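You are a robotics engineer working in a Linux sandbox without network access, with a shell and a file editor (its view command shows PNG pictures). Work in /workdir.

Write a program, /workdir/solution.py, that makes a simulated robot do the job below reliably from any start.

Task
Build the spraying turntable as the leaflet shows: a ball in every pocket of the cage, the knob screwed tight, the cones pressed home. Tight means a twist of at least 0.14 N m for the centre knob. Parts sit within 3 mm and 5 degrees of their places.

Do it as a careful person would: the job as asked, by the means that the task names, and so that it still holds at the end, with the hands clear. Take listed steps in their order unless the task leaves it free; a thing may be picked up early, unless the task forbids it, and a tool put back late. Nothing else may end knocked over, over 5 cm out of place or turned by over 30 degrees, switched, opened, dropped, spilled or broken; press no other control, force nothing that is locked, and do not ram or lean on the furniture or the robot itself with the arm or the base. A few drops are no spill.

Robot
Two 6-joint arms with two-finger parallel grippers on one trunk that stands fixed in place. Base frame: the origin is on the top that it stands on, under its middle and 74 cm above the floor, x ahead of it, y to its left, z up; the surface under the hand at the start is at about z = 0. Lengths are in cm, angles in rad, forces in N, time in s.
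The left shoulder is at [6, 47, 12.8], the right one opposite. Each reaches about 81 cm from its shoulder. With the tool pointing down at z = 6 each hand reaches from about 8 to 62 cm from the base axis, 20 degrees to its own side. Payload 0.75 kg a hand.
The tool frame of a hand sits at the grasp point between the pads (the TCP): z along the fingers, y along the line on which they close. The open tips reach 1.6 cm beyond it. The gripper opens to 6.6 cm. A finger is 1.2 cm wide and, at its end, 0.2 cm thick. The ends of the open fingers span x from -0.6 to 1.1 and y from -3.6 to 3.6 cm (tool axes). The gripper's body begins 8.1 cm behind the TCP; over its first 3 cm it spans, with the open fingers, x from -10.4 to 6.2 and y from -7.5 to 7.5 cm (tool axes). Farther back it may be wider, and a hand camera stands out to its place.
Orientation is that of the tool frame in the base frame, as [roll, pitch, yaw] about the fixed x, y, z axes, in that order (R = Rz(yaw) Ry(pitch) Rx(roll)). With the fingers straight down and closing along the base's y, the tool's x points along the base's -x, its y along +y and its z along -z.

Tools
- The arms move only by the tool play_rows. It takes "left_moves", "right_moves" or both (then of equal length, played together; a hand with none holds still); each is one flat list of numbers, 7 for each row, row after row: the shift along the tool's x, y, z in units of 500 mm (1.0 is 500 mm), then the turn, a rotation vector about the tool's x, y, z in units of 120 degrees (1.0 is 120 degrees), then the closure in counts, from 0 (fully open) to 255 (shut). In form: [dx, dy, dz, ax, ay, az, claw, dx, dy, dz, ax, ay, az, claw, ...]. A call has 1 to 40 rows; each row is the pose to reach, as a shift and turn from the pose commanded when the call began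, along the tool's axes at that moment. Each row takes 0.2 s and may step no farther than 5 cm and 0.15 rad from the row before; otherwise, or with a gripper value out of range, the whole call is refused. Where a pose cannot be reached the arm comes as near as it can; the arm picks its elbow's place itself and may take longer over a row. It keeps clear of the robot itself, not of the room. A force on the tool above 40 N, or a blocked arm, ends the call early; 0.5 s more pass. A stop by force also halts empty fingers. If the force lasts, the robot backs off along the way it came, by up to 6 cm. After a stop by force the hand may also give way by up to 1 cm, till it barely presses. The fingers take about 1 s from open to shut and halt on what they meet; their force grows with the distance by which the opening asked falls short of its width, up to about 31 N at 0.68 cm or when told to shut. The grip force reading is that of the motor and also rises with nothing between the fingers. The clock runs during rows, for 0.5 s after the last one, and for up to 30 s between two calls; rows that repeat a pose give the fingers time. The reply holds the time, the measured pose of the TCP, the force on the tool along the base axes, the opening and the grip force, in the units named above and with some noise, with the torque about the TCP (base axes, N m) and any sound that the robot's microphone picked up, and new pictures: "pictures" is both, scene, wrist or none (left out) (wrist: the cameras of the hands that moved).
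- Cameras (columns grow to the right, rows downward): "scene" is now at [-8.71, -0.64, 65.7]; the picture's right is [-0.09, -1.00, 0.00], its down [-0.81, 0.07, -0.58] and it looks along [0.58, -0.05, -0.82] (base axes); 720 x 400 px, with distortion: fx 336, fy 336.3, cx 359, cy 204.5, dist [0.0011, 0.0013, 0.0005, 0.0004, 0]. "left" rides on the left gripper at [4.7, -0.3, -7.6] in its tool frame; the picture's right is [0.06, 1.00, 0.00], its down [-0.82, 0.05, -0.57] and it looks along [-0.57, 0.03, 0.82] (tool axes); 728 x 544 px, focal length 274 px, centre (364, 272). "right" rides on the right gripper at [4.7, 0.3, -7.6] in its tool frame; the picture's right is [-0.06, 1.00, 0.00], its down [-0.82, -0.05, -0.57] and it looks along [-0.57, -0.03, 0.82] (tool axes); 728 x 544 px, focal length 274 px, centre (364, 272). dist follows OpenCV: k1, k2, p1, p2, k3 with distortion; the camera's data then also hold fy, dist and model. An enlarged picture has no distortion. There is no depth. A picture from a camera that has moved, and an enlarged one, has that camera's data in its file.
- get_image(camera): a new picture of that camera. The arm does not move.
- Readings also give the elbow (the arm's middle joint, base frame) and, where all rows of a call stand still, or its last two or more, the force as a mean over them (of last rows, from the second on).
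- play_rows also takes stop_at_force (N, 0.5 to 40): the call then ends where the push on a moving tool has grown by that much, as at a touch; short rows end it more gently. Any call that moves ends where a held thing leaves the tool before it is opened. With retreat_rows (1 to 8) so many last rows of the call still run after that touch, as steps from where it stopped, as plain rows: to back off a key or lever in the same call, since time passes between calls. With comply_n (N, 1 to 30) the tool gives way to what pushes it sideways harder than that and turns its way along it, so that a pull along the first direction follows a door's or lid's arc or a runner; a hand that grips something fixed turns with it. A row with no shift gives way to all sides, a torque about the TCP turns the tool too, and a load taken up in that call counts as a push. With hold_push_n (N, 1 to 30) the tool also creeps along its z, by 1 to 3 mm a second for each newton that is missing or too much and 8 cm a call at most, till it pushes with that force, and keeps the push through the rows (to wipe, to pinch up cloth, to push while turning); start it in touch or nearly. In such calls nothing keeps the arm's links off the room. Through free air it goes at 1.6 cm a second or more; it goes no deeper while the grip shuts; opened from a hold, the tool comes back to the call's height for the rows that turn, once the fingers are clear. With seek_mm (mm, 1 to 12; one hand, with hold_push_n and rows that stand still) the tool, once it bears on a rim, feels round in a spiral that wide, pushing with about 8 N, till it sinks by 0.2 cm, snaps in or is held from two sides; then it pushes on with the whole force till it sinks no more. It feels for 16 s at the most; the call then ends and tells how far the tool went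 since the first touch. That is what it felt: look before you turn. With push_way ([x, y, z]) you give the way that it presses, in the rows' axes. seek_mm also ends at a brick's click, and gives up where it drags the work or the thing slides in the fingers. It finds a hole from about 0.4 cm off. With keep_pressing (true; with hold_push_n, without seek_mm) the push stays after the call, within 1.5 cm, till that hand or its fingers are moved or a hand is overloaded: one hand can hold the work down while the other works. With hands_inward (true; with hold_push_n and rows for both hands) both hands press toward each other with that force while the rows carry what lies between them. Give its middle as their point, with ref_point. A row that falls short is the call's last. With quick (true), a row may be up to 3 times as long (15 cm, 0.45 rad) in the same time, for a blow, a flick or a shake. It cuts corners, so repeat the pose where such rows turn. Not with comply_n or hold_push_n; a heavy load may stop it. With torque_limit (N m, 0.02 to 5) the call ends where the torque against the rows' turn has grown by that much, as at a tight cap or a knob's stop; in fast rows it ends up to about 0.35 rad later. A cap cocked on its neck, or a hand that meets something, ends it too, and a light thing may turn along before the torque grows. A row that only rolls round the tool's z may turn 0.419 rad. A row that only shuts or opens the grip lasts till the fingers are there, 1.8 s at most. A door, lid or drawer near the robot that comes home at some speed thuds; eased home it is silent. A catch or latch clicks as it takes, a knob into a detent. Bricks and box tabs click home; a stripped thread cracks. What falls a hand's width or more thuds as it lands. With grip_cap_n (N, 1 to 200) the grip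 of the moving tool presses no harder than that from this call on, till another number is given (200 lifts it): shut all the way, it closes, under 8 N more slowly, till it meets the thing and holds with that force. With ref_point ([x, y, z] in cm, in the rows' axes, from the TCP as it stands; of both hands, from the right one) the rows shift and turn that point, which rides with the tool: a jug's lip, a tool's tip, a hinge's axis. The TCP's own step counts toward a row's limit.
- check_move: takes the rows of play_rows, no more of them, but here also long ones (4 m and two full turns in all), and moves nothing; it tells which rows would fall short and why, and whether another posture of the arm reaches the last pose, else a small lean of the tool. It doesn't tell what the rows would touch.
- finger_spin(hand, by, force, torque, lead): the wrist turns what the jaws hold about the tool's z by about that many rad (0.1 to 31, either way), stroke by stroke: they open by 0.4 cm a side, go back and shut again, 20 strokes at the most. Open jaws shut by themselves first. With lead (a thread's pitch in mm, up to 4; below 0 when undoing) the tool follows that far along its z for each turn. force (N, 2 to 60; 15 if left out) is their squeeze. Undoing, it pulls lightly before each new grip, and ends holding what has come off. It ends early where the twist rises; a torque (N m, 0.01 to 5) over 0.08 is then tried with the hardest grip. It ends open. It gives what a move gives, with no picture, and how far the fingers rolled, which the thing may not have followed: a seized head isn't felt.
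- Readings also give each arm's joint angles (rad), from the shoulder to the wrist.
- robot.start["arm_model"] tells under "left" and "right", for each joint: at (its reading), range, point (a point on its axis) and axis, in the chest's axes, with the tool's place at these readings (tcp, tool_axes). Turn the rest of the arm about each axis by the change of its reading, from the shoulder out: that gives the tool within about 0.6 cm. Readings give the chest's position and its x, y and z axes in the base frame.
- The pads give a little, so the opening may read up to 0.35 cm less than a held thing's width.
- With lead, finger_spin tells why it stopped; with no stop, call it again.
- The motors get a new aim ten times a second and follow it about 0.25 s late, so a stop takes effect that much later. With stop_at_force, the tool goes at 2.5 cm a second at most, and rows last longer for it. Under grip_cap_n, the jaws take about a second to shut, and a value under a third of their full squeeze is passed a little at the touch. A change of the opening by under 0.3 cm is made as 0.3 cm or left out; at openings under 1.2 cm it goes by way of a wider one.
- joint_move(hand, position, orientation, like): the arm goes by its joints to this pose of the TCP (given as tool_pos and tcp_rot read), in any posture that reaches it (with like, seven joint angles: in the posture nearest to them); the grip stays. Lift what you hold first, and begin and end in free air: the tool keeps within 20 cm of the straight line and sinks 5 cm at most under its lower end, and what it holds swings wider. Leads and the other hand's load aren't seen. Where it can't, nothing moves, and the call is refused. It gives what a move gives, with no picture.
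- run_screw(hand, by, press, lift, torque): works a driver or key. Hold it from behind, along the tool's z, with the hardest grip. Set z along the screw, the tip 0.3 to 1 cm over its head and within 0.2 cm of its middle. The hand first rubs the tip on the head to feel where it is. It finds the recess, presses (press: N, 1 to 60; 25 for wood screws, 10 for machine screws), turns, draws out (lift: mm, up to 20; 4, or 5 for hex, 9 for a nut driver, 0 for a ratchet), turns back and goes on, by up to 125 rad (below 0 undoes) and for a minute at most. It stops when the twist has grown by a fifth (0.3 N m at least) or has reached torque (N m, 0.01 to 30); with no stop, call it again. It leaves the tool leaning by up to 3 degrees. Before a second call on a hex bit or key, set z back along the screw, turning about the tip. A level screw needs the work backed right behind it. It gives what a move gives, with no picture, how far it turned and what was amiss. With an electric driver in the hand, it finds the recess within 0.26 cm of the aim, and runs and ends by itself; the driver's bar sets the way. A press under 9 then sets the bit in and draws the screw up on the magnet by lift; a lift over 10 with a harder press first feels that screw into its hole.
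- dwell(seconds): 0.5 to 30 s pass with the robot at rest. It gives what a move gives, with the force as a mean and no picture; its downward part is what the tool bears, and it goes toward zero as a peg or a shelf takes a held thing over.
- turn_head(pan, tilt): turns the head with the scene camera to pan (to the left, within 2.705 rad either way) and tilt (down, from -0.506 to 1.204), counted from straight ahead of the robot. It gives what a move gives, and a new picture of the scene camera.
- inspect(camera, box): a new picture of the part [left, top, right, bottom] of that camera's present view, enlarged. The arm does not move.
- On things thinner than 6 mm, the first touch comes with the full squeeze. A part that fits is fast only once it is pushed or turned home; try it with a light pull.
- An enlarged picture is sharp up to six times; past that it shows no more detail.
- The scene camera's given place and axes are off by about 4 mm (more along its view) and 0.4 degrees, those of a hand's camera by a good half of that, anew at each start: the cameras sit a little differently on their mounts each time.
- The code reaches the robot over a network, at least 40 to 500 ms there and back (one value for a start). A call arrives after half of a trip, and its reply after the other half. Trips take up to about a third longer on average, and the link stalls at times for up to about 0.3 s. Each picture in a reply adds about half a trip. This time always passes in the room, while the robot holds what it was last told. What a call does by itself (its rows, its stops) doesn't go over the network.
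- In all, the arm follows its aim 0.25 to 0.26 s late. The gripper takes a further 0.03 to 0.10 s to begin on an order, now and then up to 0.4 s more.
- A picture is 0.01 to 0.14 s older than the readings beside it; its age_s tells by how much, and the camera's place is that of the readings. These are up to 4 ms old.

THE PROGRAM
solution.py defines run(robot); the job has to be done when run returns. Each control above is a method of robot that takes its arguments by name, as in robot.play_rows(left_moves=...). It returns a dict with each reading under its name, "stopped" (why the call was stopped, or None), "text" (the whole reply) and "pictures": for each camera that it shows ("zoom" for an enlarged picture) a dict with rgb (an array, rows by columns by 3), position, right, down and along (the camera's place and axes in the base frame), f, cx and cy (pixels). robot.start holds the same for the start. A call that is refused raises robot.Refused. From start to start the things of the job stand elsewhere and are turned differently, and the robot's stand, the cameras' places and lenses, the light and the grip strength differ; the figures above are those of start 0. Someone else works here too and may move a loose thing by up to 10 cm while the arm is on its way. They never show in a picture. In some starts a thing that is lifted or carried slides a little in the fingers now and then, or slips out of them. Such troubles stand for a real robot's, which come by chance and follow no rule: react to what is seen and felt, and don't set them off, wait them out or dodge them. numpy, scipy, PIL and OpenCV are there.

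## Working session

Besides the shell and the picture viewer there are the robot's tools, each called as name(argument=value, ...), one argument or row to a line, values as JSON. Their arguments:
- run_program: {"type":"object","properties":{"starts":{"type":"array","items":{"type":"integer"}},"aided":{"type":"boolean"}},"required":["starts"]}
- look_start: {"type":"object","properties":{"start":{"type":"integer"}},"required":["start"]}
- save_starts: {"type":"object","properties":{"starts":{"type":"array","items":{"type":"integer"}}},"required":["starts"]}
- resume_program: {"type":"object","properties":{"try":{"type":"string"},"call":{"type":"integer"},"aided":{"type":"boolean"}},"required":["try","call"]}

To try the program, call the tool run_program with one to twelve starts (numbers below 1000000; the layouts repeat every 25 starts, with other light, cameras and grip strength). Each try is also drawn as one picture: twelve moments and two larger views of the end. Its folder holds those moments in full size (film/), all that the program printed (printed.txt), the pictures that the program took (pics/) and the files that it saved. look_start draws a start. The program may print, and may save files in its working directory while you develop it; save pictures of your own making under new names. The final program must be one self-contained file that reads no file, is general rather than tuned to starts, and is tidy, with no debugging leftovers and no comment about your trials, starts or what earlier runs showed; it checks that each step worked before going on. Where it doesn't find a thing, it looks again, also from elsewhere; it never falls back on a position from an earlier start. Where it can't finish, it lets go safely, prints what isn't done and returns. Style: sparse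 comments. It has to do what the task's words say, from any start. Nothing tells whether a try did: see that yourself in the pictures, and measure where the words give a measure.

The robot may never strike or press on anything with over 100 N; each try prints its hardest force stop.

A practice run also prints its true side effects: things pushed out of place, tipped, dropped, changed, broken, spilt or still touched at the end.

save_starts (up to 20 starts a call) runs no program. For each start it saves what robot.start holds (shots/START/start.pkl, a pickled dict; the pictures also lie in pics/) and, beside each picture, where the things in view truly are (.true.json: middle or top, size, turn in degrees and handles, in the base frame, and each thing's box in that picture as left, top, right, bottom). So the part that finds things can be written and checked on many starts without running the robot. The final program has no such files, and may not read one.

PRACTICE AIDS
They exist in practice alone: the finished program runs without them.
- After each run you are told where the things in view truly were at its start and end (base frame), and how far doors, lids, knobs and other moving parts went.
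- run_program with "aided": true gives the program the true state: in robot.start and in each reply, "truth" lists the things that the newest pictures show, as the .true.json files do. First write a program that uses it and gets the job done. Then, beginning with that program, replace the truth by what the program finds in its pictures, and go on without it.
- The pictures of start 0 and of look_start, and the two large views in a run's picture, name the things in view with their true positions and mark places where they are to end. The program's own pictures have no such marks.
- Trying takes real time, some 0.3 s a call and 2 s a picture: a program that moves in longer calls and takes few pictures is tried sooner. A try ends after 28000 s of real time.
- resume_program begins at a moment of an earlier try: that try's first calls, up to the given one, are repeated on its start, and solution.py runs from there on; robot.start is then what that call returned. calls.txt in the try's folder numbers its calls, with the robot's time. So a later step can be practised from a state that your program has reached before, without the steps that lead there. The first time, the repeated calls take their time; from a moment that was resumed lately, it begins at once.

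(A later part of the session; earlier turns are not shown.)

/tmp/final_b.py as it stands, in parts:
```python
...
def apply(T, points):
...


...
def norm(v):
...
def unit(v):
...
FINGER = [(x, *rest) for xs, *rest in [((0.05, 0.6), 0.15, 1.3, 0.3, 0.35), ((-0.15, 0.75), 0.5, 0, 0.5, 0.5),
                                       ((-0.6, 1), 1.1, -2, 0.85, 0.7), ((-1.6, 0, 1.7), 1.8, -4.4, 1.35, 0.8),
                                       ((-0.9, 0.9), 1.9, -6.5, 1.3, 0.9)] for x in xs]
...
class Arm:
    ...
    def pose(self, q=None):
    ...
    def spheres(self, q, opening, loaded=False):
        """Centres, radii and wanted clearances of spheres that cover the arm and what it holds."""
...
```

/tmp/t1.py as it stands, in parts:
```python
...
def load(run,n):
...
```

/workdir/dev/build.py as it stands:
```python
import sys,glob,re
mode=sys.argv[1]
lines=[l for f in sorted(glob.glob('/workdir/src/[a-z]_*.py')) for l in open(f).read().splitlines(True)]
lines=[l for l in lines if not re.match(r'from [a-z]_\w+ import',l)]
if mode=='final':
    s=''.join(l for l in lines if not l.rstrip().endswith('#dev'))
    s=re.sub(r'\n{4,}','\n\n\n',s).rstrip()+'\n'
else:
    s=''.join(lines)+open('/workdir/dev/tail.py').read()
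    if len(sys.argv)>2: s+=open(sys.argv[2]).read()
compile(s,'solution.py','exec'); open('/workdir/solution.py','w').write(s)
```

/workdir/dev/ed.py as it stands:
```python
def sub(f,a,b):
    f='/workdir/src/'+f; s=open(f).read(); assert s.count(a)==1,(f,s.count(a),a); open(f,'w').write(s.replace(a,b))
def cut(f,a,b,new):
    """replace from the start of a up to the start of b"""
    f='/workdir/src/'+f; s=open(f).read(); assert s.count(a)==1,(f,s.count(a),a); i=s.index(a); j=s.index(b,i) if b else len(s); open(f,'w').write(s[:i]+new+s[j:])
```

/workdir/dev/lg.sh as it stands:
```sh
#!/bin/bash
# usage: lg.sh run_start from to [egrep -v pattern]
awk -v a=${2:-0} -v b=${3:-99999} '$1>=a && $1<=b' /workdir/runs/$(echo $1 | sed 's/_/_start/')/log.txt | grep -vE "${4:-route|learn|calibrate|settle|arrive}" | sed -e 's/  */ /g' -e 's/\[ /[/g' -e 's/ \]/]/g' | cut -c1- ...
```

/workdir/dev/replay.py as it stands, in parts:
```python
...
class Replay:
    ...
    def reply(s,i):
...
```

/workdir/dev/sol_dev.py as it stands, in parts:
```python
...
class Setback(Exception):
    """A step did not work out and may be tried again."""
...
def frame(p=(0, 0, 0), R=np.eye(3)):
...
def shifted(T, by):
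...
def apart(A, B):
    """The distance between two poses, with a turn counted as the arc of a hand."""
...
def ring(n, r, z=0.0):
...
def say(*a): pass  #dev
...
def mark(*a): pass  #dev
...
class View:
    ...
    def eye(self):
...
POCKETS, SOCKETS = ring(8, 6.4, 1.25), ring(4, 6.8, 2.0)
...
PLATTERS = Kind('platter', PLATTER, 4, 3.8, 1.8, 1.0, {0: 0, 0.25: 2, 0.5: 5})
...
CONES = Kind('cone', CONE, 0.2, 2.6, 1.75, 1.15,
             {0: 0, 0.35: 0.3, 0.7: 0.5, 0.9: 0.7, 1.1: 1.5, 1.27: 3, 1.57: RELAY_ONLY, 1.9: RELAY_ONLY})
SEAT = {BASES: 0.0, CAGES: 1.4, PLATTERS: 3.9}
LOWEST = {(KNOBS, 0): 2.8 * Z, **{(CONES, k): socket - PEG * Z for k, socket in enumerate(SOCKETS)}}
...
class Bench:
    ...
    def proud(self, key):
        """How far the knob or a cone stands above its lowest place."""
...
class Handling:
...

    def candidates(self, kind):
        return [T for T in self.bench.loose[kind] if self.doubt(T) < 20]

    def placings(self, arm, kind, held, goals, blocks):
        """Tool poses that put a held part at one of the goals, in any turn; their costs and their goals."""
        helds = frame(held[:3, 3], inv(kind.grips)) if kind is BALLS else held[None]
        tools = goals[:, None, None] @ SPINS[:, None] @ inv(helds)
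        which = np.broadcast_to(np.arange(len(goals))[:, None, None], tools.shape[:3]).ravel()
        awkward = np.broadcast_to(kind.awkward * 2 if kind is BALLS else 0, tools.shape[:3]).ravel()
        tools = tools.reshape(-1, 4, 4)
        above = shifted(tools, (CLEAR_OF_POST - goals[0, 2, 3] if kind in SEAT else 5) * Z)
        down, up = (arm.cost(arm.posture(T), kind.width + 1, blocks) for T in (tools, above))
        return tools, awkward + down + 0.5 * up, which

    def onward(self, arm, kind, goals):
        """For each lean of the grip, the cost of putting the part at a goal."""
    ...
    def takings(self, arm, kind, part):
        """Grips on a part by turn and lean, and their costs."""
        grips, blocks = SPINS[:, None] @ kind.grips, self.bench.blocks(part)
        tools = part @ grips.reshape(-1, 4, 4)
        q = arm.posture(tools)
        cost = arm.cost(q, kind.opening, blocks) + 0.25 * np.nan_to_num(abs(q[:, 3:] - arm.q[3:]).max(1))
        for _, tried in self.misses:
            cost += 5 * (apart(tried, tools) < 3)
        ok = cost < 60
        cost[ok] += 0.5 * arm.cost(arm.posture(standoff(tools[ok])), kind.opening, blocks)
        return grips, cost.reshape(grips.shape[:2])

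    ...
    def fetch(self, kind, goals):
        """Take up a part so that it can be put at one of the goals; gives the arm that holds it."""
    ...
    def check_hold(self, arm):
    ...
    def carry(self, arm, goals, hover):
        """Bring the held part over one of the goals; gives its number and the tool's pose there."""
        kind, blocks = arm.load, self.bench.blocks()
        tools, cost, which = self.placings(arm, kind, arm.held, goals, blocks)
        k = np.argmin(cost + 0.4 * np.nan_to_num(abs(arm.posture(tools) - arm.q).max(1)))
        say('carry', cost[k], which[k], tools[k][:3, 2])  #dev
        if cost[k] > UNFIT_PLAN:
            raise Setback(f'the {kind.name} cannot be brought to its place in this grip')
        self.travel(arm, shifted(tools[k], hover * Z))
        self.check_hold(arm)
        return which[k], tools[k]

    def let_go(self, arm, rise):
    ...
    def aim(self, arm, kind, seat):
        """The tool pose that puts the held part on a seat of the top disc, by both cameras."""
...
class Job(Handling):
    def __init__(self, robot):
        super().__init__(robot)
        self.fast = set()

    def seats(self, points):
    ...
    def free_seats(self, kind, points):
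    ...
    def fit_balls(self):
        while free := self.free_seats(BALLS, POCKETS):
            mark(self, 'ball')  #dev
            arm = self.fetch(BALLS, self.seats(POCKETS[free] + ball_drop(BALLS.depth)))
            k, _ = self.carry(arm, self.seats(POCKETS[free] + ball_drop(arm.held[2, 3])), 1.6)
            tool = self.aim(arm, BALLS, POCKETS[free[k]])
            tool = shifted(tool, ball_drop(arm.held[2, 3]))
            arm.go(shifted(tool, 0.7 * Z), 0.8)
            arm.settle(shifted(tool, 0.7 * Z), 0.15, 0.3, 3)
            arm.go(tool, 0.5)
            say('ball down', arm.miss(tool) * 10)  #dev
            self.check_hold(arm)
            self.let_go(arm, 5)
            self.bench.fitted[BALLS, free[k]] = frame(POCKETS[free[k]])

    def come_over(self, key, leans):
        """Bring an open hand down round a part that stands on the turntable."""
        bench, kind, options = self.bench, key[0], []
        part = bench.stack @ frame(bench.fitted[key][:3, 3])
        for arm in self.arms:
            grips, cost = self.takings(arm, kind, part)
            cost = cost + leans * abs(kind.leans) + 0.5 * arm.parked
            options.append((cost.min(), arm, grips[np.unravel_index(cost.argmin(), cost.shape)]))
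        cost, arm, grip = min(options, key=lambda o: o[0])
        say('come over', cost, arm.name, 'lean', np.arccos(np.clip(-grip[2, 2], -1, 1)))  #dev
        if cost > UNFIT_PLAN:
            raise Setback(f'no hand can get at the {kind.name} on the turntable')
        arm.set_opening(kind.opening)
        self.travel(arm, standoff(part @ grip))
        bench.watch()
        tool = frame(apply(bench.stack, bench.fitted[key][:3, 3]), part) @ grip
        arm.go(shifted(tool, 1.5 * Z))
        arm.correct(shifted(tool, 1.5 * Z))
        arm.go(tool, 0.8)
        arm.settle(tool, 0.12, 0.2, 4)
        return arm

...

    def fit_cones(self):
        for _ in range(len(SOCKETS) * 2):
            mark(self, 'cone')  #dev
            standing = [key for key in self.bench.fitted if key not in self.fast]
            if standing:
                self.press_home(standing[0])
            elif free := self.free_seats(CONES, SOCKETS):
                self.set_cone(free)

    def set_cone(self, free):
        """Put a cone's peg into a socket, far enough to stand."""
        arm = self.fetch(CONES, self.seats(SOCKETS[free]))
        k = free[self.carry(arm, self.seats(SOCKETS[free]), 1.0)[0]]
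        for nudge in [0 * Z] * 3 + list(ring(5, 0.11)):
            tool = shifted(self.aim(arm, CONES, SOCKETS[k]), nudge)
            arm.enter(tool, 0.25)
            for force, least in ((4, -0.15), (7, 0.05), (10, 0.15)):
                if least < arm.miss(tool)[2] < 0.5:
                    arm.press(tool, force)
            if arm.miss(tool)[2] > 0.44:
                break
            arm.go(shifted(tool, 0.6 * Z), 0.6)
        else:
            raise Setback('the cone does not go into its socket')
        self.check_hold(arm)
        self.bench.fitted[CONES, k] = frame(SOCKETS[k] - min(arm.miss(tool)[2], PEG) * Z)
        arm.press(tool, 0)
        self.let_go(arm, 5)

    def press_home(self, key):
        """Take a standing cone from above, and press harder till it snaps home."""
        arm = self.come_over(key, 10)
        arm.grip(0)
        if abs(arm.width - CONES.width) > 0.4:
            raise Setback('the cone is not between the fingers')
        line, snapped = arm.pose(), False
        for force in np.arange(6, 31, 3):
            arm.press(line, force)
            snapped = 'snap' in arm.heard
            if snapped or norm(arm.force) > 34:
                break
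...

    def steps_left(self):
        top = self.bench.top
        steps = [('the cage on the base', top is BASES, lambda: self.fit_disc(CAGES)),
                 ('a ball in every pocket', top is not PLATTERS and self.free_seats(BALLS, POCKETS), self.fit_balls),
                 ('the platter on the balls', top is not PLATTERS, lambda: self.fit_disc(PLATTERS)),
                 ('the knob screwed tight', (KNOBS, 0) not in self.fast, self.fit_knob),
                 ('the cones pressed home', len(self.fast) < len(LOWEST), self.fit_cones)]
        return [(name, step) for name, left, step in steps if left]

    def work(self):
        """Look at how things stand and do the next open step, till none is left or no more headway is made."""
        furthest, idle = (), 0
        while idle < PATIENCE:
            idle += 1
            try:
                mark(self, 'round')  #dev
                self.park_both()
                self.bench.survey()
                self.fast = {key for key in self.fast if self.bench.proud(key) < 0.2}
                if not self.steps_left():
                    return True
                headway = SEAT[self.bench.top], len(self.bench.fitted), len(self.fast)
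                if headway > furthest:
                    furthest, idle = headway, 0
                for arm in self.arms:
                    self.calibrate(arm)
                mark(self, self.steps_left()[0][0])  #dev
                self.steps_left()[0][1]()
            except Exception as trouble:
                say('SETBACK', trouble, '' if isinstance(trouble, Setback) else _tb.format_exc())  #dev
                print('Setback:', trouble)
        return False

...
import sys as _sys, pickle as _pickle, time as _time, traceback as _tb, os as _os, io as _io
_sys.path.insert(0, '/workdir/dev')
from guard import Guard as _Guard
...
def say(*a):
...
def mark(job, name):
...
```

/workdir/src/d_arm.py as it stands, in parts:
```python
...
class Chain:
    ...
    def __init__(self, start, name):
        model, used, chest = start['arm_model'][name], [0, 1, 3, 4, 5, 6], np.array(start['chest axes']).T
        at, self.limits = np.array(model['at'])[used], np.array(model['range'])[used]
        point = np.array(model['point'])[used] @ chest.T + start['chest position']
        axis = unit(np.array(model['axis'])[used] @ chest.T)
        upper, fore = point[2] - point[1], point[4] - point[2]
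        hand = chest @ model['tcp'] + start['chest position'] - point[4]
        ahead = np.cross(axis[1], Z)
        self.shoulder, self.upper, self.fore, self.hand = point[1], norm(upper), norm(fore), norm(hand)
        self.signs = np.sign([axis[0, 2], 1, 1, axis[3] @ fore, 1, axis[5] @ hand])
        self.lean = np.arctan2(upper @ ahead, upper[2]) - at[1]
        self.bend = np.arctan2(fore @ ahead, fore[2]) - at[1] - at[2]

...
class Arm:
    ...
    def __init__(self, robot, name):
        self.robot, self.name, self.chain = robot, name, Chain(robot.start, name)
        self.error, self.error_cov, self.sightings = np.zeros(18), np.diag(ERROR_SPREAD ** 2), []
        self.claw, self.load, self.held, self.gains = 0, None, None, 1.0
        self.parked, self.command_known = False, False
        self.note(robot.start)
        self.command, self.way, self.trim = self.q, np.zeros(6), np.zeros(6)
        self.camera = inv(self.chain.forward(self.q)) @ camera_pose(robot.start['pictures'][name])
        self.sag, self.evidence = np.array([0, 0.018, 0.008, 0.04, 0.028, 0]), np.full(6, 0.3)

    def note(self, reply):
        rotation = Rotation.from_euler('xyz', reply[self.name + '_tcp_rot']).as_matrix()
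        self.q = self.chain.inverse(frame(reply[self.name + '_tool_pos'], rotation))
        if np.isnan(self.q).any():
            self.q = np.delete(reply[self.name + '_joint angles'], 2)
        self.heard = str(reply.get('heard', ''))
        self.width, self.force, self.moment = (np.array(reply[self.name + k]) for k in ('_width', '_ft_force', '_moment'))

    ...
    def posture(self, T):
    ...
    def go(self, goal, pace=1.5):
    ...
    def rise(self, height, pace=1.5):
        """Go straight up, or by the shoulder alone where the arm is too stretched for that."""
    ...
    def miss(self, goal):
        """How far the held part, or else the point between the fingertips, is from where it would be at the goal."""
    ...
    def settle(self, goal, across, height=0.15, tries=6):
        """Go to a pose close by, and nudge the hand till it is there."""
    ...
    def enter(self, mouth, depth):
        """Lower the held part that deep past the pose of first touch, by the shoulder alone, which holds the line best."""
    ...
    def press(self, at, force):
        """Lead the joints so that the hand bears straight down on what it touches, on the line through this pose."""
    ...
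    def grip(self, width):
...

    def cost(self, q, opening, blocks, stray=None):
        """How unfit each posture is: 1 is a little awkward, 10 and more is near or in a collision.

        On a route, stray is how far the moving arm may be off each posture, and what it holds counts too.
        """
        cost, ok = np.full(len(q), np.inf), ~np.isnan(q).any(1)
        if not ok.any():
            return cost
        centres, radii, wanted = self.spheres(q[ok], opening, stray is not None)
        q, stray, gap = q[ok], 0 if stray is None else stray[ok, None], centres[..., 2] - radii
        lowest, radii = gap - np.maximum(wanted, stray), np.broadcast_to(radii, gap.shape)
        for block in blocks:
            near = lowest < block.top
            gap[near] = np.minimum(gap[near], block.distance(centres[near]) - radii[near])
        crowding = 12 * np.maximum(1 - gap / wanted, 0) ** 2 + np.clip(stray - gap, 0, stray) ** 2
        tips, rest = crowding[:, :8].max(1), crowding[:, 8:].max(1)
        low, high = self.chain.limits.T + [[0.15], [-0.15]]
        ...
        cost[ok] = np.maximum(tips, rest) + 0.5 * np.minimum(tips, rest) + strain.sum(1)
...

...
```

View /tmp/m.png

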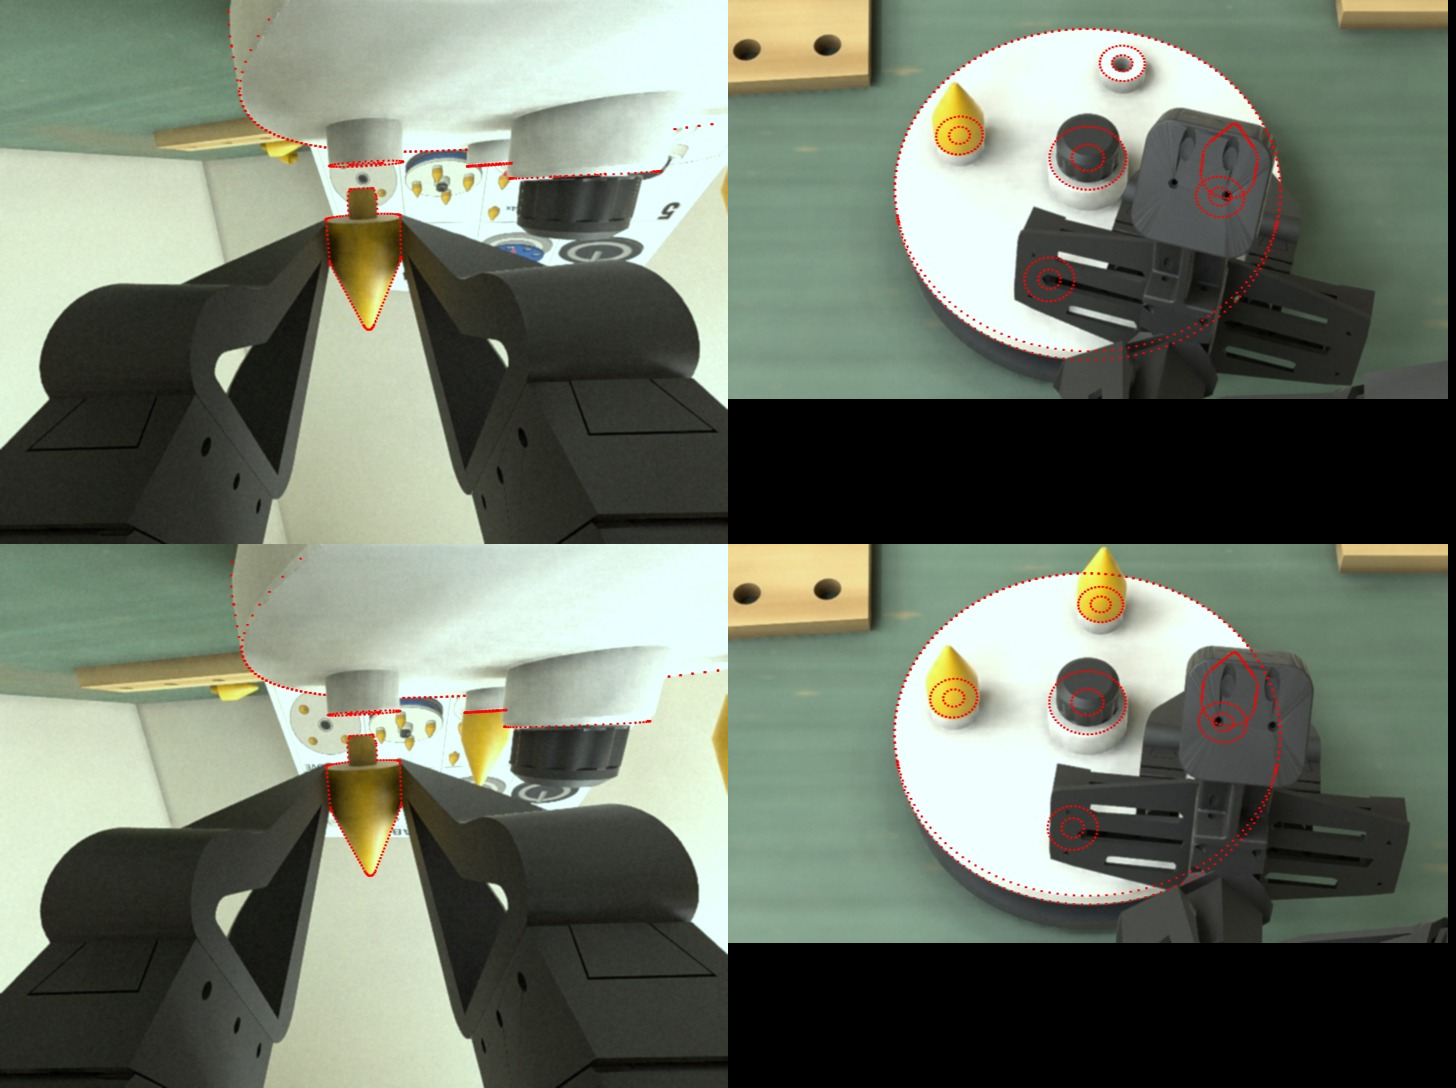

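```bash
cd /workdir && python3 - <<'EOF'
import glob,re,collections
rows=[]
for f in sorted(glob.glob('runs/0[34]*/log.txt')):
    if f<'runs/034': continue
    L=open(f).read().splitlines(); cur=None; lean=None; hx=None
    for l in L:
        w=l.replace('[',' ').replace(']',' ').split()
        if len(w)<2: continue
        if w[1]=='plan': kind=w[2]; lean=float(w[w.index('lean')+1])
        if w[1]=='grip': hx=float(w[3])
        if w[1]=='carry' and kind=='cone': cur=[f[5:-8],w[0],lean*(1 if hx>0 else -1),[float(x) for x in w[4:7]],0,None,None]; rows.append(cur)
        if w[1]=='aim' and cur: 
            cur[4]+=1
            if cur[5] is None: cur[5]=float(w[5])
        if w[1]=='enter' and cur and cur[6] is None: cur[6]=1
        if w[1]=='=====': cur=None
rows=[r for r in rows if r[4]]
S=collections.defaultdict(list)
for r in rows: S[round(r[2],2)].append(r[4])
for k in sorted(S): print(k,len(S[k]),sorted(collections.Counter(S[k]).items()))
for r in rows:
    if r[4]>1 or r[2]>0.5: print(r[:6])
EOF
```

```text
-1.1 45 [(1, 38), (2, 3), (3, 2), (4, 2)]
-0.9 26 [(1, 22), (2, 2), (6, 1), (8, 1)]
-0.7 37 [(1, 34), (2, 3)]
0.0 12 [(1, 12)]
0.9 56 [(1, 42), (2, 9), (3, 1), (8, 4)]
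1.1 5 [(1, 4), (3, 1)]
1.27 23 [(1, 21), (8, 2)]
['034_start0', '348', 1.27, [-0.84, 0.45, -0.3], 1, 0.91]
['034_start0', '384', -1.1, [-0.78, 0.43, -0.46], 3, 0.88]
['034_start0', '457', -0.9, [0.4, -0.67, -0.62], 2, 0.0]
['034_start1', '372', 0.9, [-0.39, 0.68, -0.62], 1, 0.67]
['034_start1', '450', -1.1, [-0.63, -0.63, -0.45], 4, 0.83]
['034_start1', '519', 1.27, [-0.82, 0.5, -0.3], 1, 0.59]
['034_start10', '386', 0.9, [0.76, -0.19, -0.62], 1, 0.45]
['034_start13', '370', 0.9, [-0.73, 0.28, -0.62], 1, 0.83]
['034_start13', '475', 0.9, [-0.49, 0.61, -0.63], 1, 0.8]
['034_start14', '392', 0.9, [0.35, -0.7, -0.62], 8, 0.0]
['034_start18', '397', -1.1, [-0.68, 0.57, -0.46], 2, 0.68]
['034_start18', '475', 1.27, [0.77, -0.56, -0.29], 1, 0.8]
['034_start19', '382', -0.7, [0.34, -0.55, -0.77], 2, 0.0]
['034_start19', '423', 0.9, [-0.7, 0.36, -0.62], 2, 0.71]
['034_start19', '468', -0.7, [0.57, -0.29, -0.77], 2, 0.45]
['034_start20', '352', 0.9, [0.57, -0.55, -0.62], 1, 0.69]
['034_start20', '418', 1.1, [-0.63, 0.62, -0.46], 3, 0.76]
['034_start20', '468', -1.1, [0.86, -0.25, -0.45], 3, 0.79]
['034_start22', '428', -1.1, [0.22, 0.86, -0.45], 2, 0.77]
['034_start22', '483', 0.9, [0.76, -0.17, -0.62], 8, 0.51]
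['034_start22', '595', -0.9, [-0.45, 0.65, -0.62], 8, 0.78]
['034_start22', '682', -0.9, [-0.5, 0.64, -0.59], 6, 0.72]
['034_start4', '406', 0.9, [-0.78, 0.03, -0.62], 1, 0.59]
['034_start4', '539', 0.9, [0.69, 0.37, -0.62], 2, 0.7]
['035_start23', '394', 1.27, [-0.79, -0.54, -0.3], 1, 0.75]
['035_start23', '489', 0.9, [-0.18, -0.76, -0.62], 1, 0.25]
['035_start39', '379', 0.9, [0.38, -0.68, -0.62], 8, 0.0]
['035_start41', '425', 1.27, [0.69, -0.66, -0.3], 1, 0.77]
['035_start41', '472', 1.1, [0.64, -0.62, -0.46], 1, 0.8]
['035_start42', '441', 0.9, [-0.34, -0.71, -0.62], 1, 0.46]
['035_start42', '486', 0.9, [0.65, 0.44, -0.62], 1, 0.62]
['035_start53', '430', 1.27, [0.81, 0.51, -0.3], 1, 0.65]
['035_start55', '362', -0.9, [0.68, -0.39, -0.62], 2, 0.58]
['035_start55', '403', -1.1, [0.87, -0.19, -0.46], 2, 0.69]
['035_start55', '455', -1.1, [0.77, 0.45, -0.45], 4, 0.61]
['035_start55', '526', 1.27, [-0.66, 0.69, -0.29], 1, 0.71]
['035_start57', '428', 1.1, [-0.76, 0.45, -0.46], 1, 0.8]
['035_start57', '471', 0.9, [0.69, -0.38, -0.62], 1, 0.67]
['035_start57', '520', 0.9, [0.76, -0.21, -0.62], 2, 0.43]
['035_start58', '423', 0.9, [0.76, -0.18, -0.62], 8, 0.39]
['035_start58', '521', 1.27, [0.72, 0.63, -0.29], 1, 0.71]
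['035_start61', '376', 0.9, [0.55, -0.56, -0.62], 1, 0.72]
['035_start61', '484', -0.7, [0.58, -0.28, -0.76], 2, 0.0]
['035_start62', '396', 1.27, [-0.62, 0.73, -0.3], 1, 0.69]
['035_start62', '440', 0.9, [0.74, -0.25, -0.62], 1, 0.54]
['037_start119', '394', 0.9, [-0.66, 0.42, -0.62], 1, 0.8]
['037_start119', '470', 0.9, [0.76, -0.21, -0.62], 1, 0.43]
['041_start12', '535', 0.9, [0.57, -0.53, -0.62], 1, 0.59]
['041_start12', '704', 0.9, [-0.53, -0.57, -0.63], 1, 0.83]
['041_start4', '602', 0.9, [0.37, -0.69, -0.62], 1, 0.0]
['041_start4', '636', 0.9, [0.76, -0.22, -0.62], 2, 0.0]
['041_start7', '556', 0.9, [0.75, -0.23, -0.62], 1, 0.46]
['042_start104', '443', 0.9, [0.74, -0.27, -0.62], 1, 0.0]
['042_start104', '517', 0.9, [0.71, 0.34, -0.62], 1, 0.65]
['042_start119', '403', 0.9, [-0.65, 0.43, -0.62], 1, 0.8]
['042_start119', '478', 0.9, [0.74, -0.25, -0.62], 1, 0.42]
['042_start37', '417', 1.27, [-0.66, 0.69, -0.3], 1, 0.75]
['042_start37', '460', 0.9, [0.66, -0.41, -0.62], 1, 0.47]
['042_start38', '371', 0.9, [-0.77, 0.17, -0.62], 1, 0.81]
['042_start43', '442', 1.27, [-0.73, 0.61, -0.29], 1, 0.89]
['042_start43', '473', 1.27, [0.74, -0.61, -0.3], 1, 0.81]
['042_start44', '436', 0.9, [-0.65, 0.44, -0.62], 1, 0.8]
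['042_start44', '536', 0.9, [-0.02, -0.78, -0.62], 1, 0.71]
['042_start45', '347', 0.9, [0.57, -0.55, -0.62], 1, 0.69]
['042_start45', '416', 1.1, [-0.66, 0.6, -0.45], 1, 0.76]
['042_start45', '447', 1.27, [0.93, -0.23, -0.3], 1, 0.8]
['042_start48', '393', 0.9, [-0.67, -0.4, -0.62], 1, 0.77]
['042_start48', '441', 0.9, [0.55, 0.55, -0.63], 1, 0.67]
['042_start48', '494', 0.9, [0.67, -0.4, -0.62], 1, 0.53]
['042_start49', '425', 0.9, [0.54, 0.56, -0.62], 1, 0.71]
['042_start49', '472', 0.9, [0.69, -0.36, -0.62], 2, 0.48]
['042_start49', '519', 1.1, [-0.79, 0.42, -0.46], 1, 0.86]
['042_start50', '337', 1.27, [-0.81, 0.51, -0.29], 1, 0.73]
['042_start50', '449', 0.9, [0.65, -0.43, -0.62], 1, 0.75]
['042_start54', '429', 0.9, [-0.78, -0.01, -0.62], 1, 0.81]
['042_start54', '510', 0.9, [0.66, 0.41, -0.63], 1, 0.7]
['043_start200', '345', 1.27, [-0.84, 0.46, -0.29], 1, 0.88]
['043_start201', '371', 0.9, [-0.4, 0.68, -0.62], 1, 0.79]
['043_start201', '447', 0.9, [-0.66, -0.43, -0.62], 1, 0.76]
['043_start201', '484', 0.9, [0.69, -0.36, -0.62], 1, 0.0]
['043_start202', '438', 0.9, [0.76, -0.16, -0.63], 2, 0.02]
['043_start203', '396', 1.27, [0.92, -0.27, -0.29], 8, 0.0]
['043_start203', '486', 1.27, [-0.58, 0.74, -0.35], 1, 0.69]
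['043_start203', '528', 1.27, [0.95, -0.1, -0.29], 8, 0.0]
['043_start203', '626', 1.27, [-0.83, 0.43, -0.34], 1, 0.8]
['043_start204', '427', 0.9, [0.77, -0.14, -0.62], 2, 0.05]
['043_start204', '513', 0.9, [0.73, 0.27, -0.62], 3, 0.39]
['043_start205', '473', 1.27, [-0.68, 0.67, -0.3], 1, 0.76]
['043_start206', '381', 1.27, [-0.83, 0.47, -0.29], 1, 0.87]
['043_start206', '474', 0.9, [0.7, -0.36, -0.62], 1, 0.59]
['043_start207', '436', 0.9, [-0.67, 0.39, -0.63], 1, 0.75]
['043_start207', '470', 1.27, [0.7, 0.65, -0.31], 1, 0.78]
['043_start208', '397', 0.9, [0.68, -0.37, -0.63], 1, 0.69]
['043_start208', '442', 0.9, [0.76, -0.19, -0.62], 2, 0.37]
['043_start210', '393', 0.9, [0.76, -0.2, -0.62], 2, 0.42]
['043_start211', '345', 0.9, [0.64, -0.45, -0.62], 1, 0.74]
['043_start211', '422', 1.27, [-0.86, -0.41, -0.29], 1, 0.71]
['043_start211', '466', 0.9, [0.07, 0.78, -0.63], 1, 0.7]
```

```bash
cd /workdir && W=230 dev/lg.sh 043_201 0 50 "settle|route|arrive|slides|learn|pocket" | head -40; echo; W=200 dev/lg.sh 043_201 170 183 "pocket" | head -30; echo;  W=200 dev/lg.sh 043_209 176 186 "pocket" | head -30; echo;  W=200 dev/lg.sh 043_207 38 60 "pocket" | head -20
```

```text
0 ===== round clock 0.00 real 0.00
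9 disc base 0.86 [31.83 -11.04 -0.31]
9 disc cage 0.87 [15.72 12.31 -0.05]
9 disc platter 0.90 [27.45 -47.62 -0.27]
10 watch 0.89 [0.27 0.14 0. 0. 0. 0.]
10 survey [32.13 -11.05 0.] {'cage': array([[16.1 , 12.27, 0.]]), 'platter': array([[27.75, -47.59, 0.]]), 'ball': array([[48.96, -12.39, 1.25], [35.26, 9.15, 1.25], [49.57, 3.69, 2.35], [32.04, 3.64, 1.25], [51.17, 13.93, 2.35], 
13 calibrate left 0.96 [0.96 0.96 0.06 0.96 0.96 0.96 0.96 0.09 0.09 0.07] 0.08 [-2.7 8.81 -0.24 -2.63 1.39 -1.25] [1.01 1.01 0.98]
15 calibrate left 0.96 [0.96 0.96 0.96 0.96 0.96 0.96 0.96 0.96 0.96 0.96] 0.03 [-0.18 -4.48 1.08 -0.68 -0.24 1.59] [1.01 1.01 0.98]
17 calibrate left 0.96 [0.96 0.96] 0.01 [-0.46 4.49 -3.06 0.54 -0.33 0.91] [1.01 1.01 0.98]
19 calibrate left 0.96 [0.96 0.96] 0.00 [0. 0.45 -0.14 0.12 0.1 0.] [1.01 1.01 0.98]
21 calibrate left 0.93 [0.93 0.93] 0.00 [0.6 -0.1 0.13 -0.04 0.08 -0.07] [1.01 1.01 0.98]
23 calibrate left 0.95 [0.95 0.95] 0.00 [-0.33 0. 0.31 -0.07 0.09 -0.05] [1.01 1.01 0.98]
25 calibrate left 0.98 [0.98 0.98] 0.00 [0.47 -0.78 -0.07 0.26 -0.2 0.] [1.01 1.01 0.98]
29 calibrate right 0.87 [0.87 0.87 0.06 0.87 0.23 0.07 0.23 0.87 0.87 0.87] 0.08 [1.22 -3.44 11.31 4.76 0.93 0.38] [1.02 1.03 0.94]
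31 calibrate right 0.89 [0.89 0.89] 0.02 [-3.93 2.99 -2.27 -0.28 -0.85 -0.46] [1.02 1.03 0.94]
33 calibrate right 0.91 [0.91 0.91] 0.01 [-2.86 -0.22 2.47 -0.37 -0.32 -0.29] [1.02 1.03 0.94]
35 calibrate right 0.94 [0.94 0.94] 0.00 [0.09 0.2 0.2 -0.17 0.16 -0.07] [1.02 1.03 0.94]
37 calibrate right 0.10 [0.08 0.1] 0.00 [-1.02 12.91 7.13 3.84 -2.04 0.42] [1.02 1.03 0.94]
37 SETBACK the right hand does not see a disc where the head did 
37 ===== round clock 68.40 real 71.96
45 disc cage 0.31 [15.47 11.9 1.4]
45 disc base 0.87 [32.11 -11.06 0.]
45 disc cage 0.87 [16.1 12.27 0.]
45 disc platter 0.94 [28.49 -56.73 0.]
46 watch 0.87 [0.16 0.08 0. 0. 0. 0.]
46 survey [32.12 -11.05 0.] {'cage': array([[16.1 , 12.27, 0.]]), 'platter': array([[28.49, -56.73, 0.]]), 'ball': array([[48.96, -12.39, 1.25], [49.57, 3.69, 2.35], [35.26, 9.15, 1.25], [51.17, 13.93, 2.35], [32.13, 3.61, 1.25], 
48 calibrate right 0.93 [0.93 0.93] 0.00 [1.24 1. 0.43 -0.25 0.04 0.18] [1.02 1.03 0.94]
50 calibrate right 0.90 [0.9 0.9] 0.00 [1.43 -0.14 -0.44 -0.02 -0.2 -0.11] [1.02 1.03 0.94]

170 arrive left [4.15 -10.4 -2.01 -3.53 2.81 3.12] [-1. -0.32 1. 1. -1. 1.] [0. 17.19 18.81 38.68 21.53 0.] None [0. -1.11 -0.61 0.01 -0.01 0.]
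171 ball seen 0.63721746 0.78 [-0.15 0.06 -0.] False
174 grip 2.34 [0.2 0. 1.]
175 carry 4.29 1 [0.01 -0.48 -0.88]
175 route left [30.47 -16.61 5.53] 1.04 [1.15 1.02 0.56 0.24 1.06 2.68]
176 arrive left [-2.17 1.08 21.14 -3.01 -7.11 3.15] [1. -0.53 1. 1. -1. 1.] [0. 18.57 19.1 38.58 21.45 0.] ball [0. -1.37 -0.8 0.08 -0.19 -0.]
177 watch 0.32 [0.48 0.34 0. -0. 0. -0.76]
178 aim [0.12 0.32 0.78 0.52 0. 0.4 0. 0.17 0.17 0.25 0.33 0.06 0. 0.04 0.27] hand [0.54 1.25 1.3 -0.04 0.1 -0.07] stack [-0.46 -0.54 0.05 0.06 -0.01 0.64] grip [-0.11 0.07 -0.37 0. -0. 0.]
180 ball down [-1.2 2.65 -8.98]
182 ===== ball clock 262.20 real 269.70
182 relay 16.32 1.72
182 plan ball 1.72 left [59.79 21.57 1.25] lean 0.00 [22. 4. 1.25]
182 route left [59.61 21.75 7.8] 1.12 [0.43 0.98 0.47 0.03 1.65 2.78]
183 arrive left [3.81 19.95 -41.38 -1.18 25.14 3.56] [-1. 1. -1. -1. 1. 1.] [0. 18.57 19.1 38.58 21.45 0.] None [0. -1.18 -0.61 0.01 -0.02 0.]

177 grip 2.34 [0.09 -0.09 0.88]
178 carry 1.72 0 [-0.06 -0.24 -0.97]
178 route left [33.97 -6.66 5.7] 0.38 [1.02 0.88 0.75 0.23 1.34 2.28]
179 arrive left [-3.46 -0.8 6.76 -1.35 -4.01 -1.53] [1. 1. 1. 1. -1. 0.32] [0. 18.71 13.6 32.51 24.46 -0.] ball [0. -1.21 -0.67 0.09 -0.06 0.]
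180 watch 0.60 [-0.1 0.39 0. -0. -0. -0.27]
181 aim [0.39 0.57 0.96 0. 0.46 0.15 0.62 0.06 0.19 0.15 0.25 0.38 0.1 0.44 0.35 0.33 0.] hand [0.88 -0.01 0.19 0.01 0.13 0.03] stack [0.07 -0.18 -0.1 0.05 0.05 0.3] grip [-0.79 0.1 0.15 0. -0. 0.]
183 settle [-0.18 0.09 3.08] [0.97 -3.13 -6.45 -3.04 9.32 4.38]
184 settle [0.02 -0.01 2.59] [0.99 -3.87 -1.43 -3.33 2.98 3.54]
185 ball down [-0.93 0.55 -6.06]

38 arrive right [1.58 -0.01 4.43 -1.52 4.19 3.79] [-1. -1. 1. 1. 1. -1.] [0. 17.87 5.72 38.91 26.41 0.] None [0. -0.47 -0.51 0.19 0.07 -0.]
39 calibrate right 0.94 [0.94 0.94] 0.00 [0.28 -0.25 -0.07 0.04 0.14 0.09] [0.95 1.01 1.04]
39 learn right [0.74 2.49 1.15 1.39 1.1 1.09] [-6.61 8.73 3.59 29.87 22.11 17.67] [0.04 -0.12 0.37]
39 route right [25.6 -0.32 12.66] 0.00 [1.4 0.45 1.37 -0.59 1.24 -0.04]
40 arrive right [-3.07 3.28 -18.08 2.86 1.82 -0.37] [1. 1. -1. -1. 1. -1.] [0. 17.87 4.61 38.29 27.13 0.] None [0. -0.99 -0.62 -0.2 -0.01 0.]
41 calibrate right 0.92 [0.92 0.92] 0.00 [0.16 0.31 0.31 -0.02 -0.09 0.09] [0.95 1.01 1.04]
41 learn right [1.09 2.37 1.04 1.59 0.76 1.59 1.14] [-6.57 8.58 3.1 30.16 22.55 17.88] [0.04 -0.11 0.38]
41 ===== the cage on the base clock 77.50 real 80.65
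41 plan cage 0.76 left [17.27 22.26 0.] lean 0.00 False
41 route right [36. -45. 34.] 0.00 [0.08 -0.16 1.37 -0.03 1.91 0.06]
42 arrive right [0.62 4.51 -2.67 4.76 0.21 0.83] [-1. -1. -1. 1. 1. 1.] [0. 17.15 8.45 37.12 27.1 0.] None [0. -0.59 -0.57 -0.01 -0.01 0.]
42 route left [17.4 22.04 8.3] 0.00 [1.11 -0.15 2.25 0.07 1.05 0.04]
43 arrive left [-2.04 18.87 7.89 -2.39 -1.26 0.61] [1. -1. 1. -0.69 -1. 1.] [0. 18.7 15.73 35.18 26.68 -0.] None [0. -0.55 -0.53 0.02 -0.01 0.]
44 cage seen 0.87 [-0.63 -0.36 -0.] [0. 0. 1.] [0. 0. 1.] [0.87]
47 grip 0.0 [0.16 0.06 2.6]
47 SETBACK the cage is not in the fingers 
47 ===== round clock 90.20 real 89.20
50 route left [36. 50. 32.] 0.00 [-0.13 -0.14 1.42 0.07 1.87 -0.17]
51 arrive left [1.9 -4.97 -5.77 -1.16 4.96 -1.45] [-1. 1. -1. -1. 1. -1.] [0. 16.7 14.36 35.07 26.7 -0.] None [0. -0.61 -0.57 0.03 0.01 0.]
58 disc cage 0.35 [9.56 18.58 1.4]
```

```bash
cd /workdir && grep -n "^17[5-9]\|^18[0-2]" runs/043_start201/calls.txt | cut -c1-160; python3 - <<'EOF'
import pickle,numpy as np
for run,a,b in (('043_start201',175,183),('043_start209',178,187)):
    L=pickle.load(open(f'/workdir/runs/{run}/log.pkl','rb'))
    for i in range(a,b):
        n,k,r=L[i]
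        if 'left_tool_pos' in r: print(i,n,r['left_tool_pos'],r['left_ft_force'],r['left_moment'],r['left_width'],r.get('heard'),r['left_joint angles'])
EOF
ls runs/043_start201/seen | grep "^178"
```

```text
175:175 248.3 s play_rows
176:176 255.9 s play_rows
177:177 255.9 s inspect
178:178 256.2 s get_image
179:179 257.9 s play_rows
180:180 259.5 s play_rows
181:181 260.4 s play_rows
182:182 262.2 s play_rows
175 play_rows [50.31, 13.71, 6.51] [1.4, -1.4, -7.1] [-0.12, -0.22, -0.02] 2.34 None [0.635, 0.756, 0.0, 0.951, 0.026, 1.396, -1.986]
176 play_rows [29.87, -17.29, 6.92] [6.9, -14.2, 0.5] [0.24, 0.04, -0.08] 2.34 None [1.154, 1.018, 0.0, 0.541, 0.243, 1.068, 2.672]
179 play_rows [30.19, -16.94, 5.01] [9.9, -22.3, -1.5] [0.2, 0.04, -0.1] 2.34 None [1.147, 1.002, 0.0, 0.639, 0.257, 0.988, 2.646]
180 play_rows [30.25, -17.14, 5.46] [-2.0, 6.1, 0.7] [-0.04, 0.0, -0.01] 2.34 None [1.147, 1.0, 0.0, 0.632, 0.262, 0.986, 2.641]
181 play_rows [30.28, -17.2, 5.33] [3.5, -6.6, 1.8] [0.21, 0.15, -0.08] 3.63 None [1.147, 1.0, 0.0, 0.635, 0.26, 0.979, 2.642]
182 play_rows [30.13, -17.17, 10.41] [-6.9, 15.3, -1.9] [-0.17, -0.04, 0.0] 3.63 None [1.147, 0.995, 0.0, 0.48, 0.244, 1.129, 2.683]
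178 play_rows [44.29, 36.34, 5.66] [1.5, -0.7, -6.3] [-0.03, -0.21, -0.04] 2.34 None [0.244, 0.271, 0.0, 1.805, 0.059, 1.082, 1.527]
179 play_rows [33.65, -6.77, 6.24] [-0.4, 0.2, 2.3] [0.26, 0.06, -0.04] 2.34 None [1.021, 0.887, 0.0, 0.744, 0.232, 1.346, 2.286]
182 play_rows [33.99, -6.56, 5.23] [0.5, -1.5, 2.5] [0.22, 0.1, -0.06] 2.34 None [1.014, 0.89, 0.0, 0.768, 0.236, 1.319, 2.274]
183 play_rows [33.86, -6.6, 4.87] [8.1, -11.3, -3.2] [0.1, 0.08, 0.0] 2.34 None [1.016, 0.89, 0.0, 0.782, 0.239, 1.306, 2.271]
184 play_rows [33.84, -6.59, 4.92] [2.7, -6.4, -5.0] [-0.27, -0.09, 0.05] 2.34 None [1.016, 0.888, 0.0, 0.782, 0.239, 1.307, 2.271]
185 play_rows [33.93, -6.64, 5.08] [6.0, -9.8, -0.3] [0.19, 0.18, -0.07] 2.34 None [1.016, 0.888, 0.0, 0.778, 0.236, 1.306, 2.272]
186 play_rows [33.94, -6.64, 4.99] [2.7, -4.7, -0.8] [0.19, 0.08, -0.05] 3.63 None [1.016, 0.888, 0.0, 0.782, 0.236, 1.3, 2.272]
178_4_aim.jpg
178_5_aim.jpg
```

```bash
cd /workdir && cat > /tmp/t8.py <<'EOF'
from t1 import *
import glob,collections
job,R=load('042_start54',41); eye=np.array(job.bench.wide['position']); print(eye)
rows=[]
for f in sorted(glob.glob('/workdir/runs/0[34]*/log.txt')):
    if f<'/workdir/runs/034': continue
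    cur=None
    for l in open(f).read().splitlines():
        w=l.replace('[',' ').replace(']',' ').split()
        if len(w)<2: continue
        if w[1]=='plan': kind=w[2]; lean=float(w[w.index('lean')+1])
        if w[1]=='grip': held=np.array(w[3:6],float)
        if w[1]=='carry' and kind=='cone': cur=dict(f=f[14:-8],n=w[0],lean=lean*np.sign(held[0]),held=held,aims=0,q=None,share=None); rows.append(cur)
        if w[1]=='route' and cur and cur['q'] is None and not cur['aims']: 
            if float(w[5])<25: cur['q']=np.array(w[-6:],float); cur['arm']=w[2]
        if w[1]=='aim' and cur:
            cur['aims']+=1
            if cur['share'] is None: cur['share']=float(w[5])
        if w[1]=='=====': cur=None
out=[]
for r in rows:
    if not r['aims'] or r['q'] is None: continue
    arm=job.arms[r['arm']=='right']; arm.error*=0
    c,rad,_=arm.spheres(r['q'][None],2.45); c=c[0]
    p=apply(arm.pose(r['q']),r['held'])
    g=[]
    for dz in (-1,0,2,4):
        pt=p+dz*Z; d=norm(np.cross(c-pt,unit(eye-pt)))-rad
        g.append(d[2*len(FINGER):].min())
    pt=p-Z; d=norm(np.cross(c-pt,unit(eye-pt)))-rad; front=(c-pt)@unit(eye-pt)>0
    out.append((g[1],d[:2*len(FINGER)][front[:2*len(FINGER)]].min(),r['share'],r['aims'],r['lean']))
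out=np.array(out)
for a,b in ((-9,-1),(-1,0),(0,1),(1,2),(2,3),(3,5),(5,99)):
    m=(out[:,0]>a)&(out[:,0]<=b); print(a,b,m.sum(),'share %.2f'%np.median(out[m,2]),sorted(collections.Counter(out[m,3].astype(int).tolist()).items()))
print()
for a,b in ((-9,-.5),(-.5,0),(0,.5),(.5,1),(1,99)):
    m=(out[:,1]>a)&(out[:,1]<=b)
    if m.any(): print(a,b,m.sum(),'share %.2f'%np.median(out[m,2]),sorted(collections.Counter(out[m,3].astype(int).tolist()).items()))
print(out[out[:,3]>2])
EOF
cd /tmp && python3 t8.py
```

```text
[-8.65 -0.   65.74]
-9 -1 20 share 0.46 [(1, 12), (2, 6), (8, 2)]
-1 0 39 share 0.42 [(1, 29), (2, 6), (8, 4)]
0 1 20 share 0.68 [(1, 19), (2, 1)]
1 2 17 share 0.70 [(1, 14), (3, 2), (4, 1)]
2 3 9 share 0.70 [(1, 8), (2, 1)]
3 5 7 share 0.54 [(1, 7)]
5 99 92 share 0.75 [(1, 84), (2, 3), (3, 2), (4, 1), (6, 1), (8, 1)]

-9 -0.5 33 share 0.48 [(1, 27), (2, 3), (3, 1), (8, 2)]
-0.5 0 38 share 0.61 [(1, 30), (2, 5), (3, 1), (4, 1), (8, 1)]
0 0.5 42 share 0.69 [(1, 35), (2, 4), (4, 1), (6, 1), (8, 1)]
0.5 1 28 share 0.68 [(1, 24), (2, 1), (3, 1), (8, 2)]
1 99 63 share 0.72 [(1, 57), (2, 4), (3, 1), (8, 1)]
[[ 8.54  1.15  0.88  3.   -1.1 ]
 [ 8.47  0.24  0.83  4.   -1.1 ]
 [-0.52 -1.13  0.    8.    0.9 ]
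 [ 8.71  0.76  0.76  3.    1.1 ]
 [ 1.49 -0.2   0.79  3.   -1.1 ]
 [-0.17  0.52  0.51  8.    0.9 ]
 [ 7.66  0.31  0.78  8.   -0.9 ]
 [ 8.    0.4   0.72  6.   -0.9 ]
 [-0.08 -0.97  0.    8.    0.9 ]
 [ 1.68 -0.25  0.61  4.   -1.1 ]
 [-0.36 -0.01  0.39  8.    0.9 ]
 [-1.89  1.07  0.    8.    1.27]
 [-1.89  1.    0.    8.    1.27]
 [ 2.   -0.78  0.39  3.    0.9 ]]
```

```bash
cd /workdir && cp -r src src_bak5 && cat > /tmp/e2.py <<'EOF'
import sys; sys.path.insert(0,'/workdir/dev')
from ed import *
# sounds add up till a step clears them
sub('d_arm.py', "        self.parked, self.command_known = False, False\n", "        self.parked, self.command_known, self.heard = False, False, ''\n")
sub('d_arm.py', "        self.heard = str(reply.get('heard', ''))\n", "        self.heard += str(reply.get('heard') or '')\n")
sub('d_arm.py', "    def cost(self, q, opening, blocks, stray=None):\n", '''    def screening(self, q, opening, eye, points):
        """How far, from 0 to 1, the hand in each posture hides a point from the eye."""
        centres, radii, _ = self.spheres(np.nan_to_num(q), opening)
        gaps = norm(np.cross(centres - points[:, None], unit(eye - points)[:, None])) - radii
        return np.clip(1 - gaps[:, 2 * len(FINGER):].min(1), 0, 1)

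    def cost(self, q, opening, blocks, stray=None):
''')
sub('f_job.py', """        down, up = (arm.cost(arm.posture(T), kind.width + 1, blocks) for T in (tools, above))
""", """        down, up = (arm.cost(arm.posture(T), kind.width + 1, blocks) for T in (tools, above))
        if kind is CONES and goals[0, 2, 3] > SEAT[PLATTERS]:
            awkward = 4 * arm.screening(arm.posture(tools), kind.width, self.bench.wide['position'], goals[which, :3, 3] + Z)
""")
sub('f_job.py', """    def candidates(self, kind):
""", '''    def tried(self, tools):
        """A cost for tool poses that have failed."""
        return sum(5 * (apart(tool, tools) < 3) for _, tool in self.misses)

    def candidates(self, kind):
''')
sub('f_job.py', """        cost = arm.cost(q, kind.opening, blocks) + 0.25 * np.nan_to_num(abs(q[:, 3:] - arm.q[3:]).max(1))
        for _, tried in self.misses:
            cost += 5 * (apart(tried, tools) < 3)
""", """        cost = arm.cost(q, kind.opening, blocks) + self.tried(tools) + 0.25 * np.nan_to_num(abs(q[:, 3:] - arm.q[3:]).max(1))
""")
sub('f_job.py', "k = np.argmin(cost + 0.4 * np.nan_to_num(", "k = np.argmin(cost + self.tried(tools) + 0.4 * np.nan_to_num(")
sub('f_job.py', """            arm.go(tool, 0.5)
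            say('ball down'""", """            arm.settle(tool, 0.35, 0.3, 4)
            say('ball down'""")
sub('f_job.py', "        self.fast = set()\n", "        self.fast, self.pushed = set(), []\n")
cut('f_job.py', "    def come_over(self, key, leans):", "        part = bench.stack @ frame(bench.fitted[key][:3, 3])", '''    def come_over(self, key, leans, higher=0.0):
        """Bring an open hand down round a part that stands on the turntable."""
        bench, kind, options = self.bench, key[0], []
''')
sub('f_job.py', "tool = frame(apply(bench.stack, bench.fitted[key][:3, 3]), part) @ grip", "tool = frame(apply(bench.stack, bench.fitted[key][:3, 3]) + higher * Z, part) @ grip")
cut('f_job.py', "    def fit_cones(self):", "    def steps_left(self):", '''    def fit_cones(self):
        while len(self.fast) < len(LOWEST):
            mark(self, 'cone')  #dev
            standing = [key for key in self.bench.fitted if key not in self.fast]
            if standing:
                self.press_home(standing[0])
            else:
                self.set_cone(self.free_seats(CONES, SOCKETS))

    def set_cone(self, free):
        """Put a cone's peg into a socket, far enough to stand."""
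        arm = self.fetch(CONES, self.seats(SOCKETS[free]))
        k, arm.heard = free[self.carry(arm, self.seats(SOCKETS[free]), 1.0)[0]], ''
        for nudge in [0 * Z] * 3 + list(ring(5, 0.11)):
            tool = shifted(self.aim(arm, CONES, SOCKETS[k]), nudge)
            arm.enter(tool, 0.25)
            for force, least in ((4, -0.15), (7, 0.05), (10, 0.15)):
                if least < arm.miss(tool)[2] < 0.5:
                    arm.press(tool, force)
            if arm.miss(tool)[2] > 0.44:
                break
            arm.go(shifted(tool, 0.6 * Z), 0.6)
        else:
            self.misses.append((tool[:3, 3], tool))
            raise Setback('the cone does not go into its socket')
        self.check_hold(arm)
        self.bench.fitted[CONES, k] = frame(SOCKETS[k] - 0.5 * Z)
        arm.press(tool, 0)
        self.let_go(arm, 5)
        self.snapped(arm, (CONES, k))

    def press_home(self, key):
        """Take a standing cone from above, with the fingertips well clear of its socket, and press harder till it snaps."""
        arm = self.come_over(key, 10, 0.4 if key in self.pushed else 0.25)
        arm.grip(0)
        if abs(arm.width - CONES.width) > 0.4:
            raise Setback('the cone is not between the fingers')
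        line, arm.heard = arm.pose(), ''
        for force in np.arange(6, 31, 3):
            arm.press(line, force)
            if 'snap' in arm.heard or norm(arm.force) > 34:
                break
        self.pushed.append(key)
        arm.press(line, 0)
        arm.grip(CONES.opening)
        arm.rise(5)
        if not self.snapped(arm, key):
            raise Setback('the cone has not snapped home')

    def snapped(self, arm, key):
        if 'snap' in arm.heard:
            self.bench.fitted[key] = frame(LOWEST[key])
            self.fast.add(key)
        return key in self.fast

    def review(self):
        """Only what is seen at its lowest place is fast. Unless it was heard to snap, a cone has to have borne two pushes."""
        borne = {key for key in self.pushed if self.pushed.count(key) > 1 and self.bench.proud(key) < 0.08}
        self.fast = borne | {key for key in self.fast if self.bench.proud(key) < 0.2}

''')
sub('f_job.py', "                self.fast = {key for key in self.fast if self.bench.proud(key) < 0.2}\n                if not", "                self.review()\n                if not")
EOF
python3 /tmp/e2.py && python3 dev/build.py dev && cp solution.py dev/sol_dev.py && grep -n "heard" src/*.py | cut -c1-150; python3 - <<'EOF'
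import pickle,collections,glob
c=collections.Counter()
for f in glob.glob('/workdir/runs/04[23]*/log.pkl'):
    for n,k,r in pickle.load(open(f,'rb')):
        if r.get('heard'): c[n,str(r['heard'])]+=1
print(c)
EOF
```

```text
src/d_arm.py:80:        self.parked, self.command_known, self.heard = False, False, ''
src/d_arm.py:91:        self.heard += str(reply.get('heard') or '')
src/d_arm.py:260:        say('   press', force, self.force, self.miss(at) * 10, 1e3 * (q - self.q), self.width, self.heard)  #dev
src/f_job.py:527:        k, arm.heard = free[self.carry(arm, self.seats(SOCKETS[free]), 1.0)[0]], ''
src/f_job.py:552:        line, arm.heard = arm.pose(), ''
src/f_job.py:555:            if 'snap' in arm.heard or norm(arm.force) > 34:
src/f_job.py:565:        if 'snap' in arm.heard:
src/f_job.py:571:        """Only what is seen at its lowest place is fast. Unless it was heard to snap, a cone has to have borne two pushes."""
Counter({('play_rows', 'snap'): 95})
```

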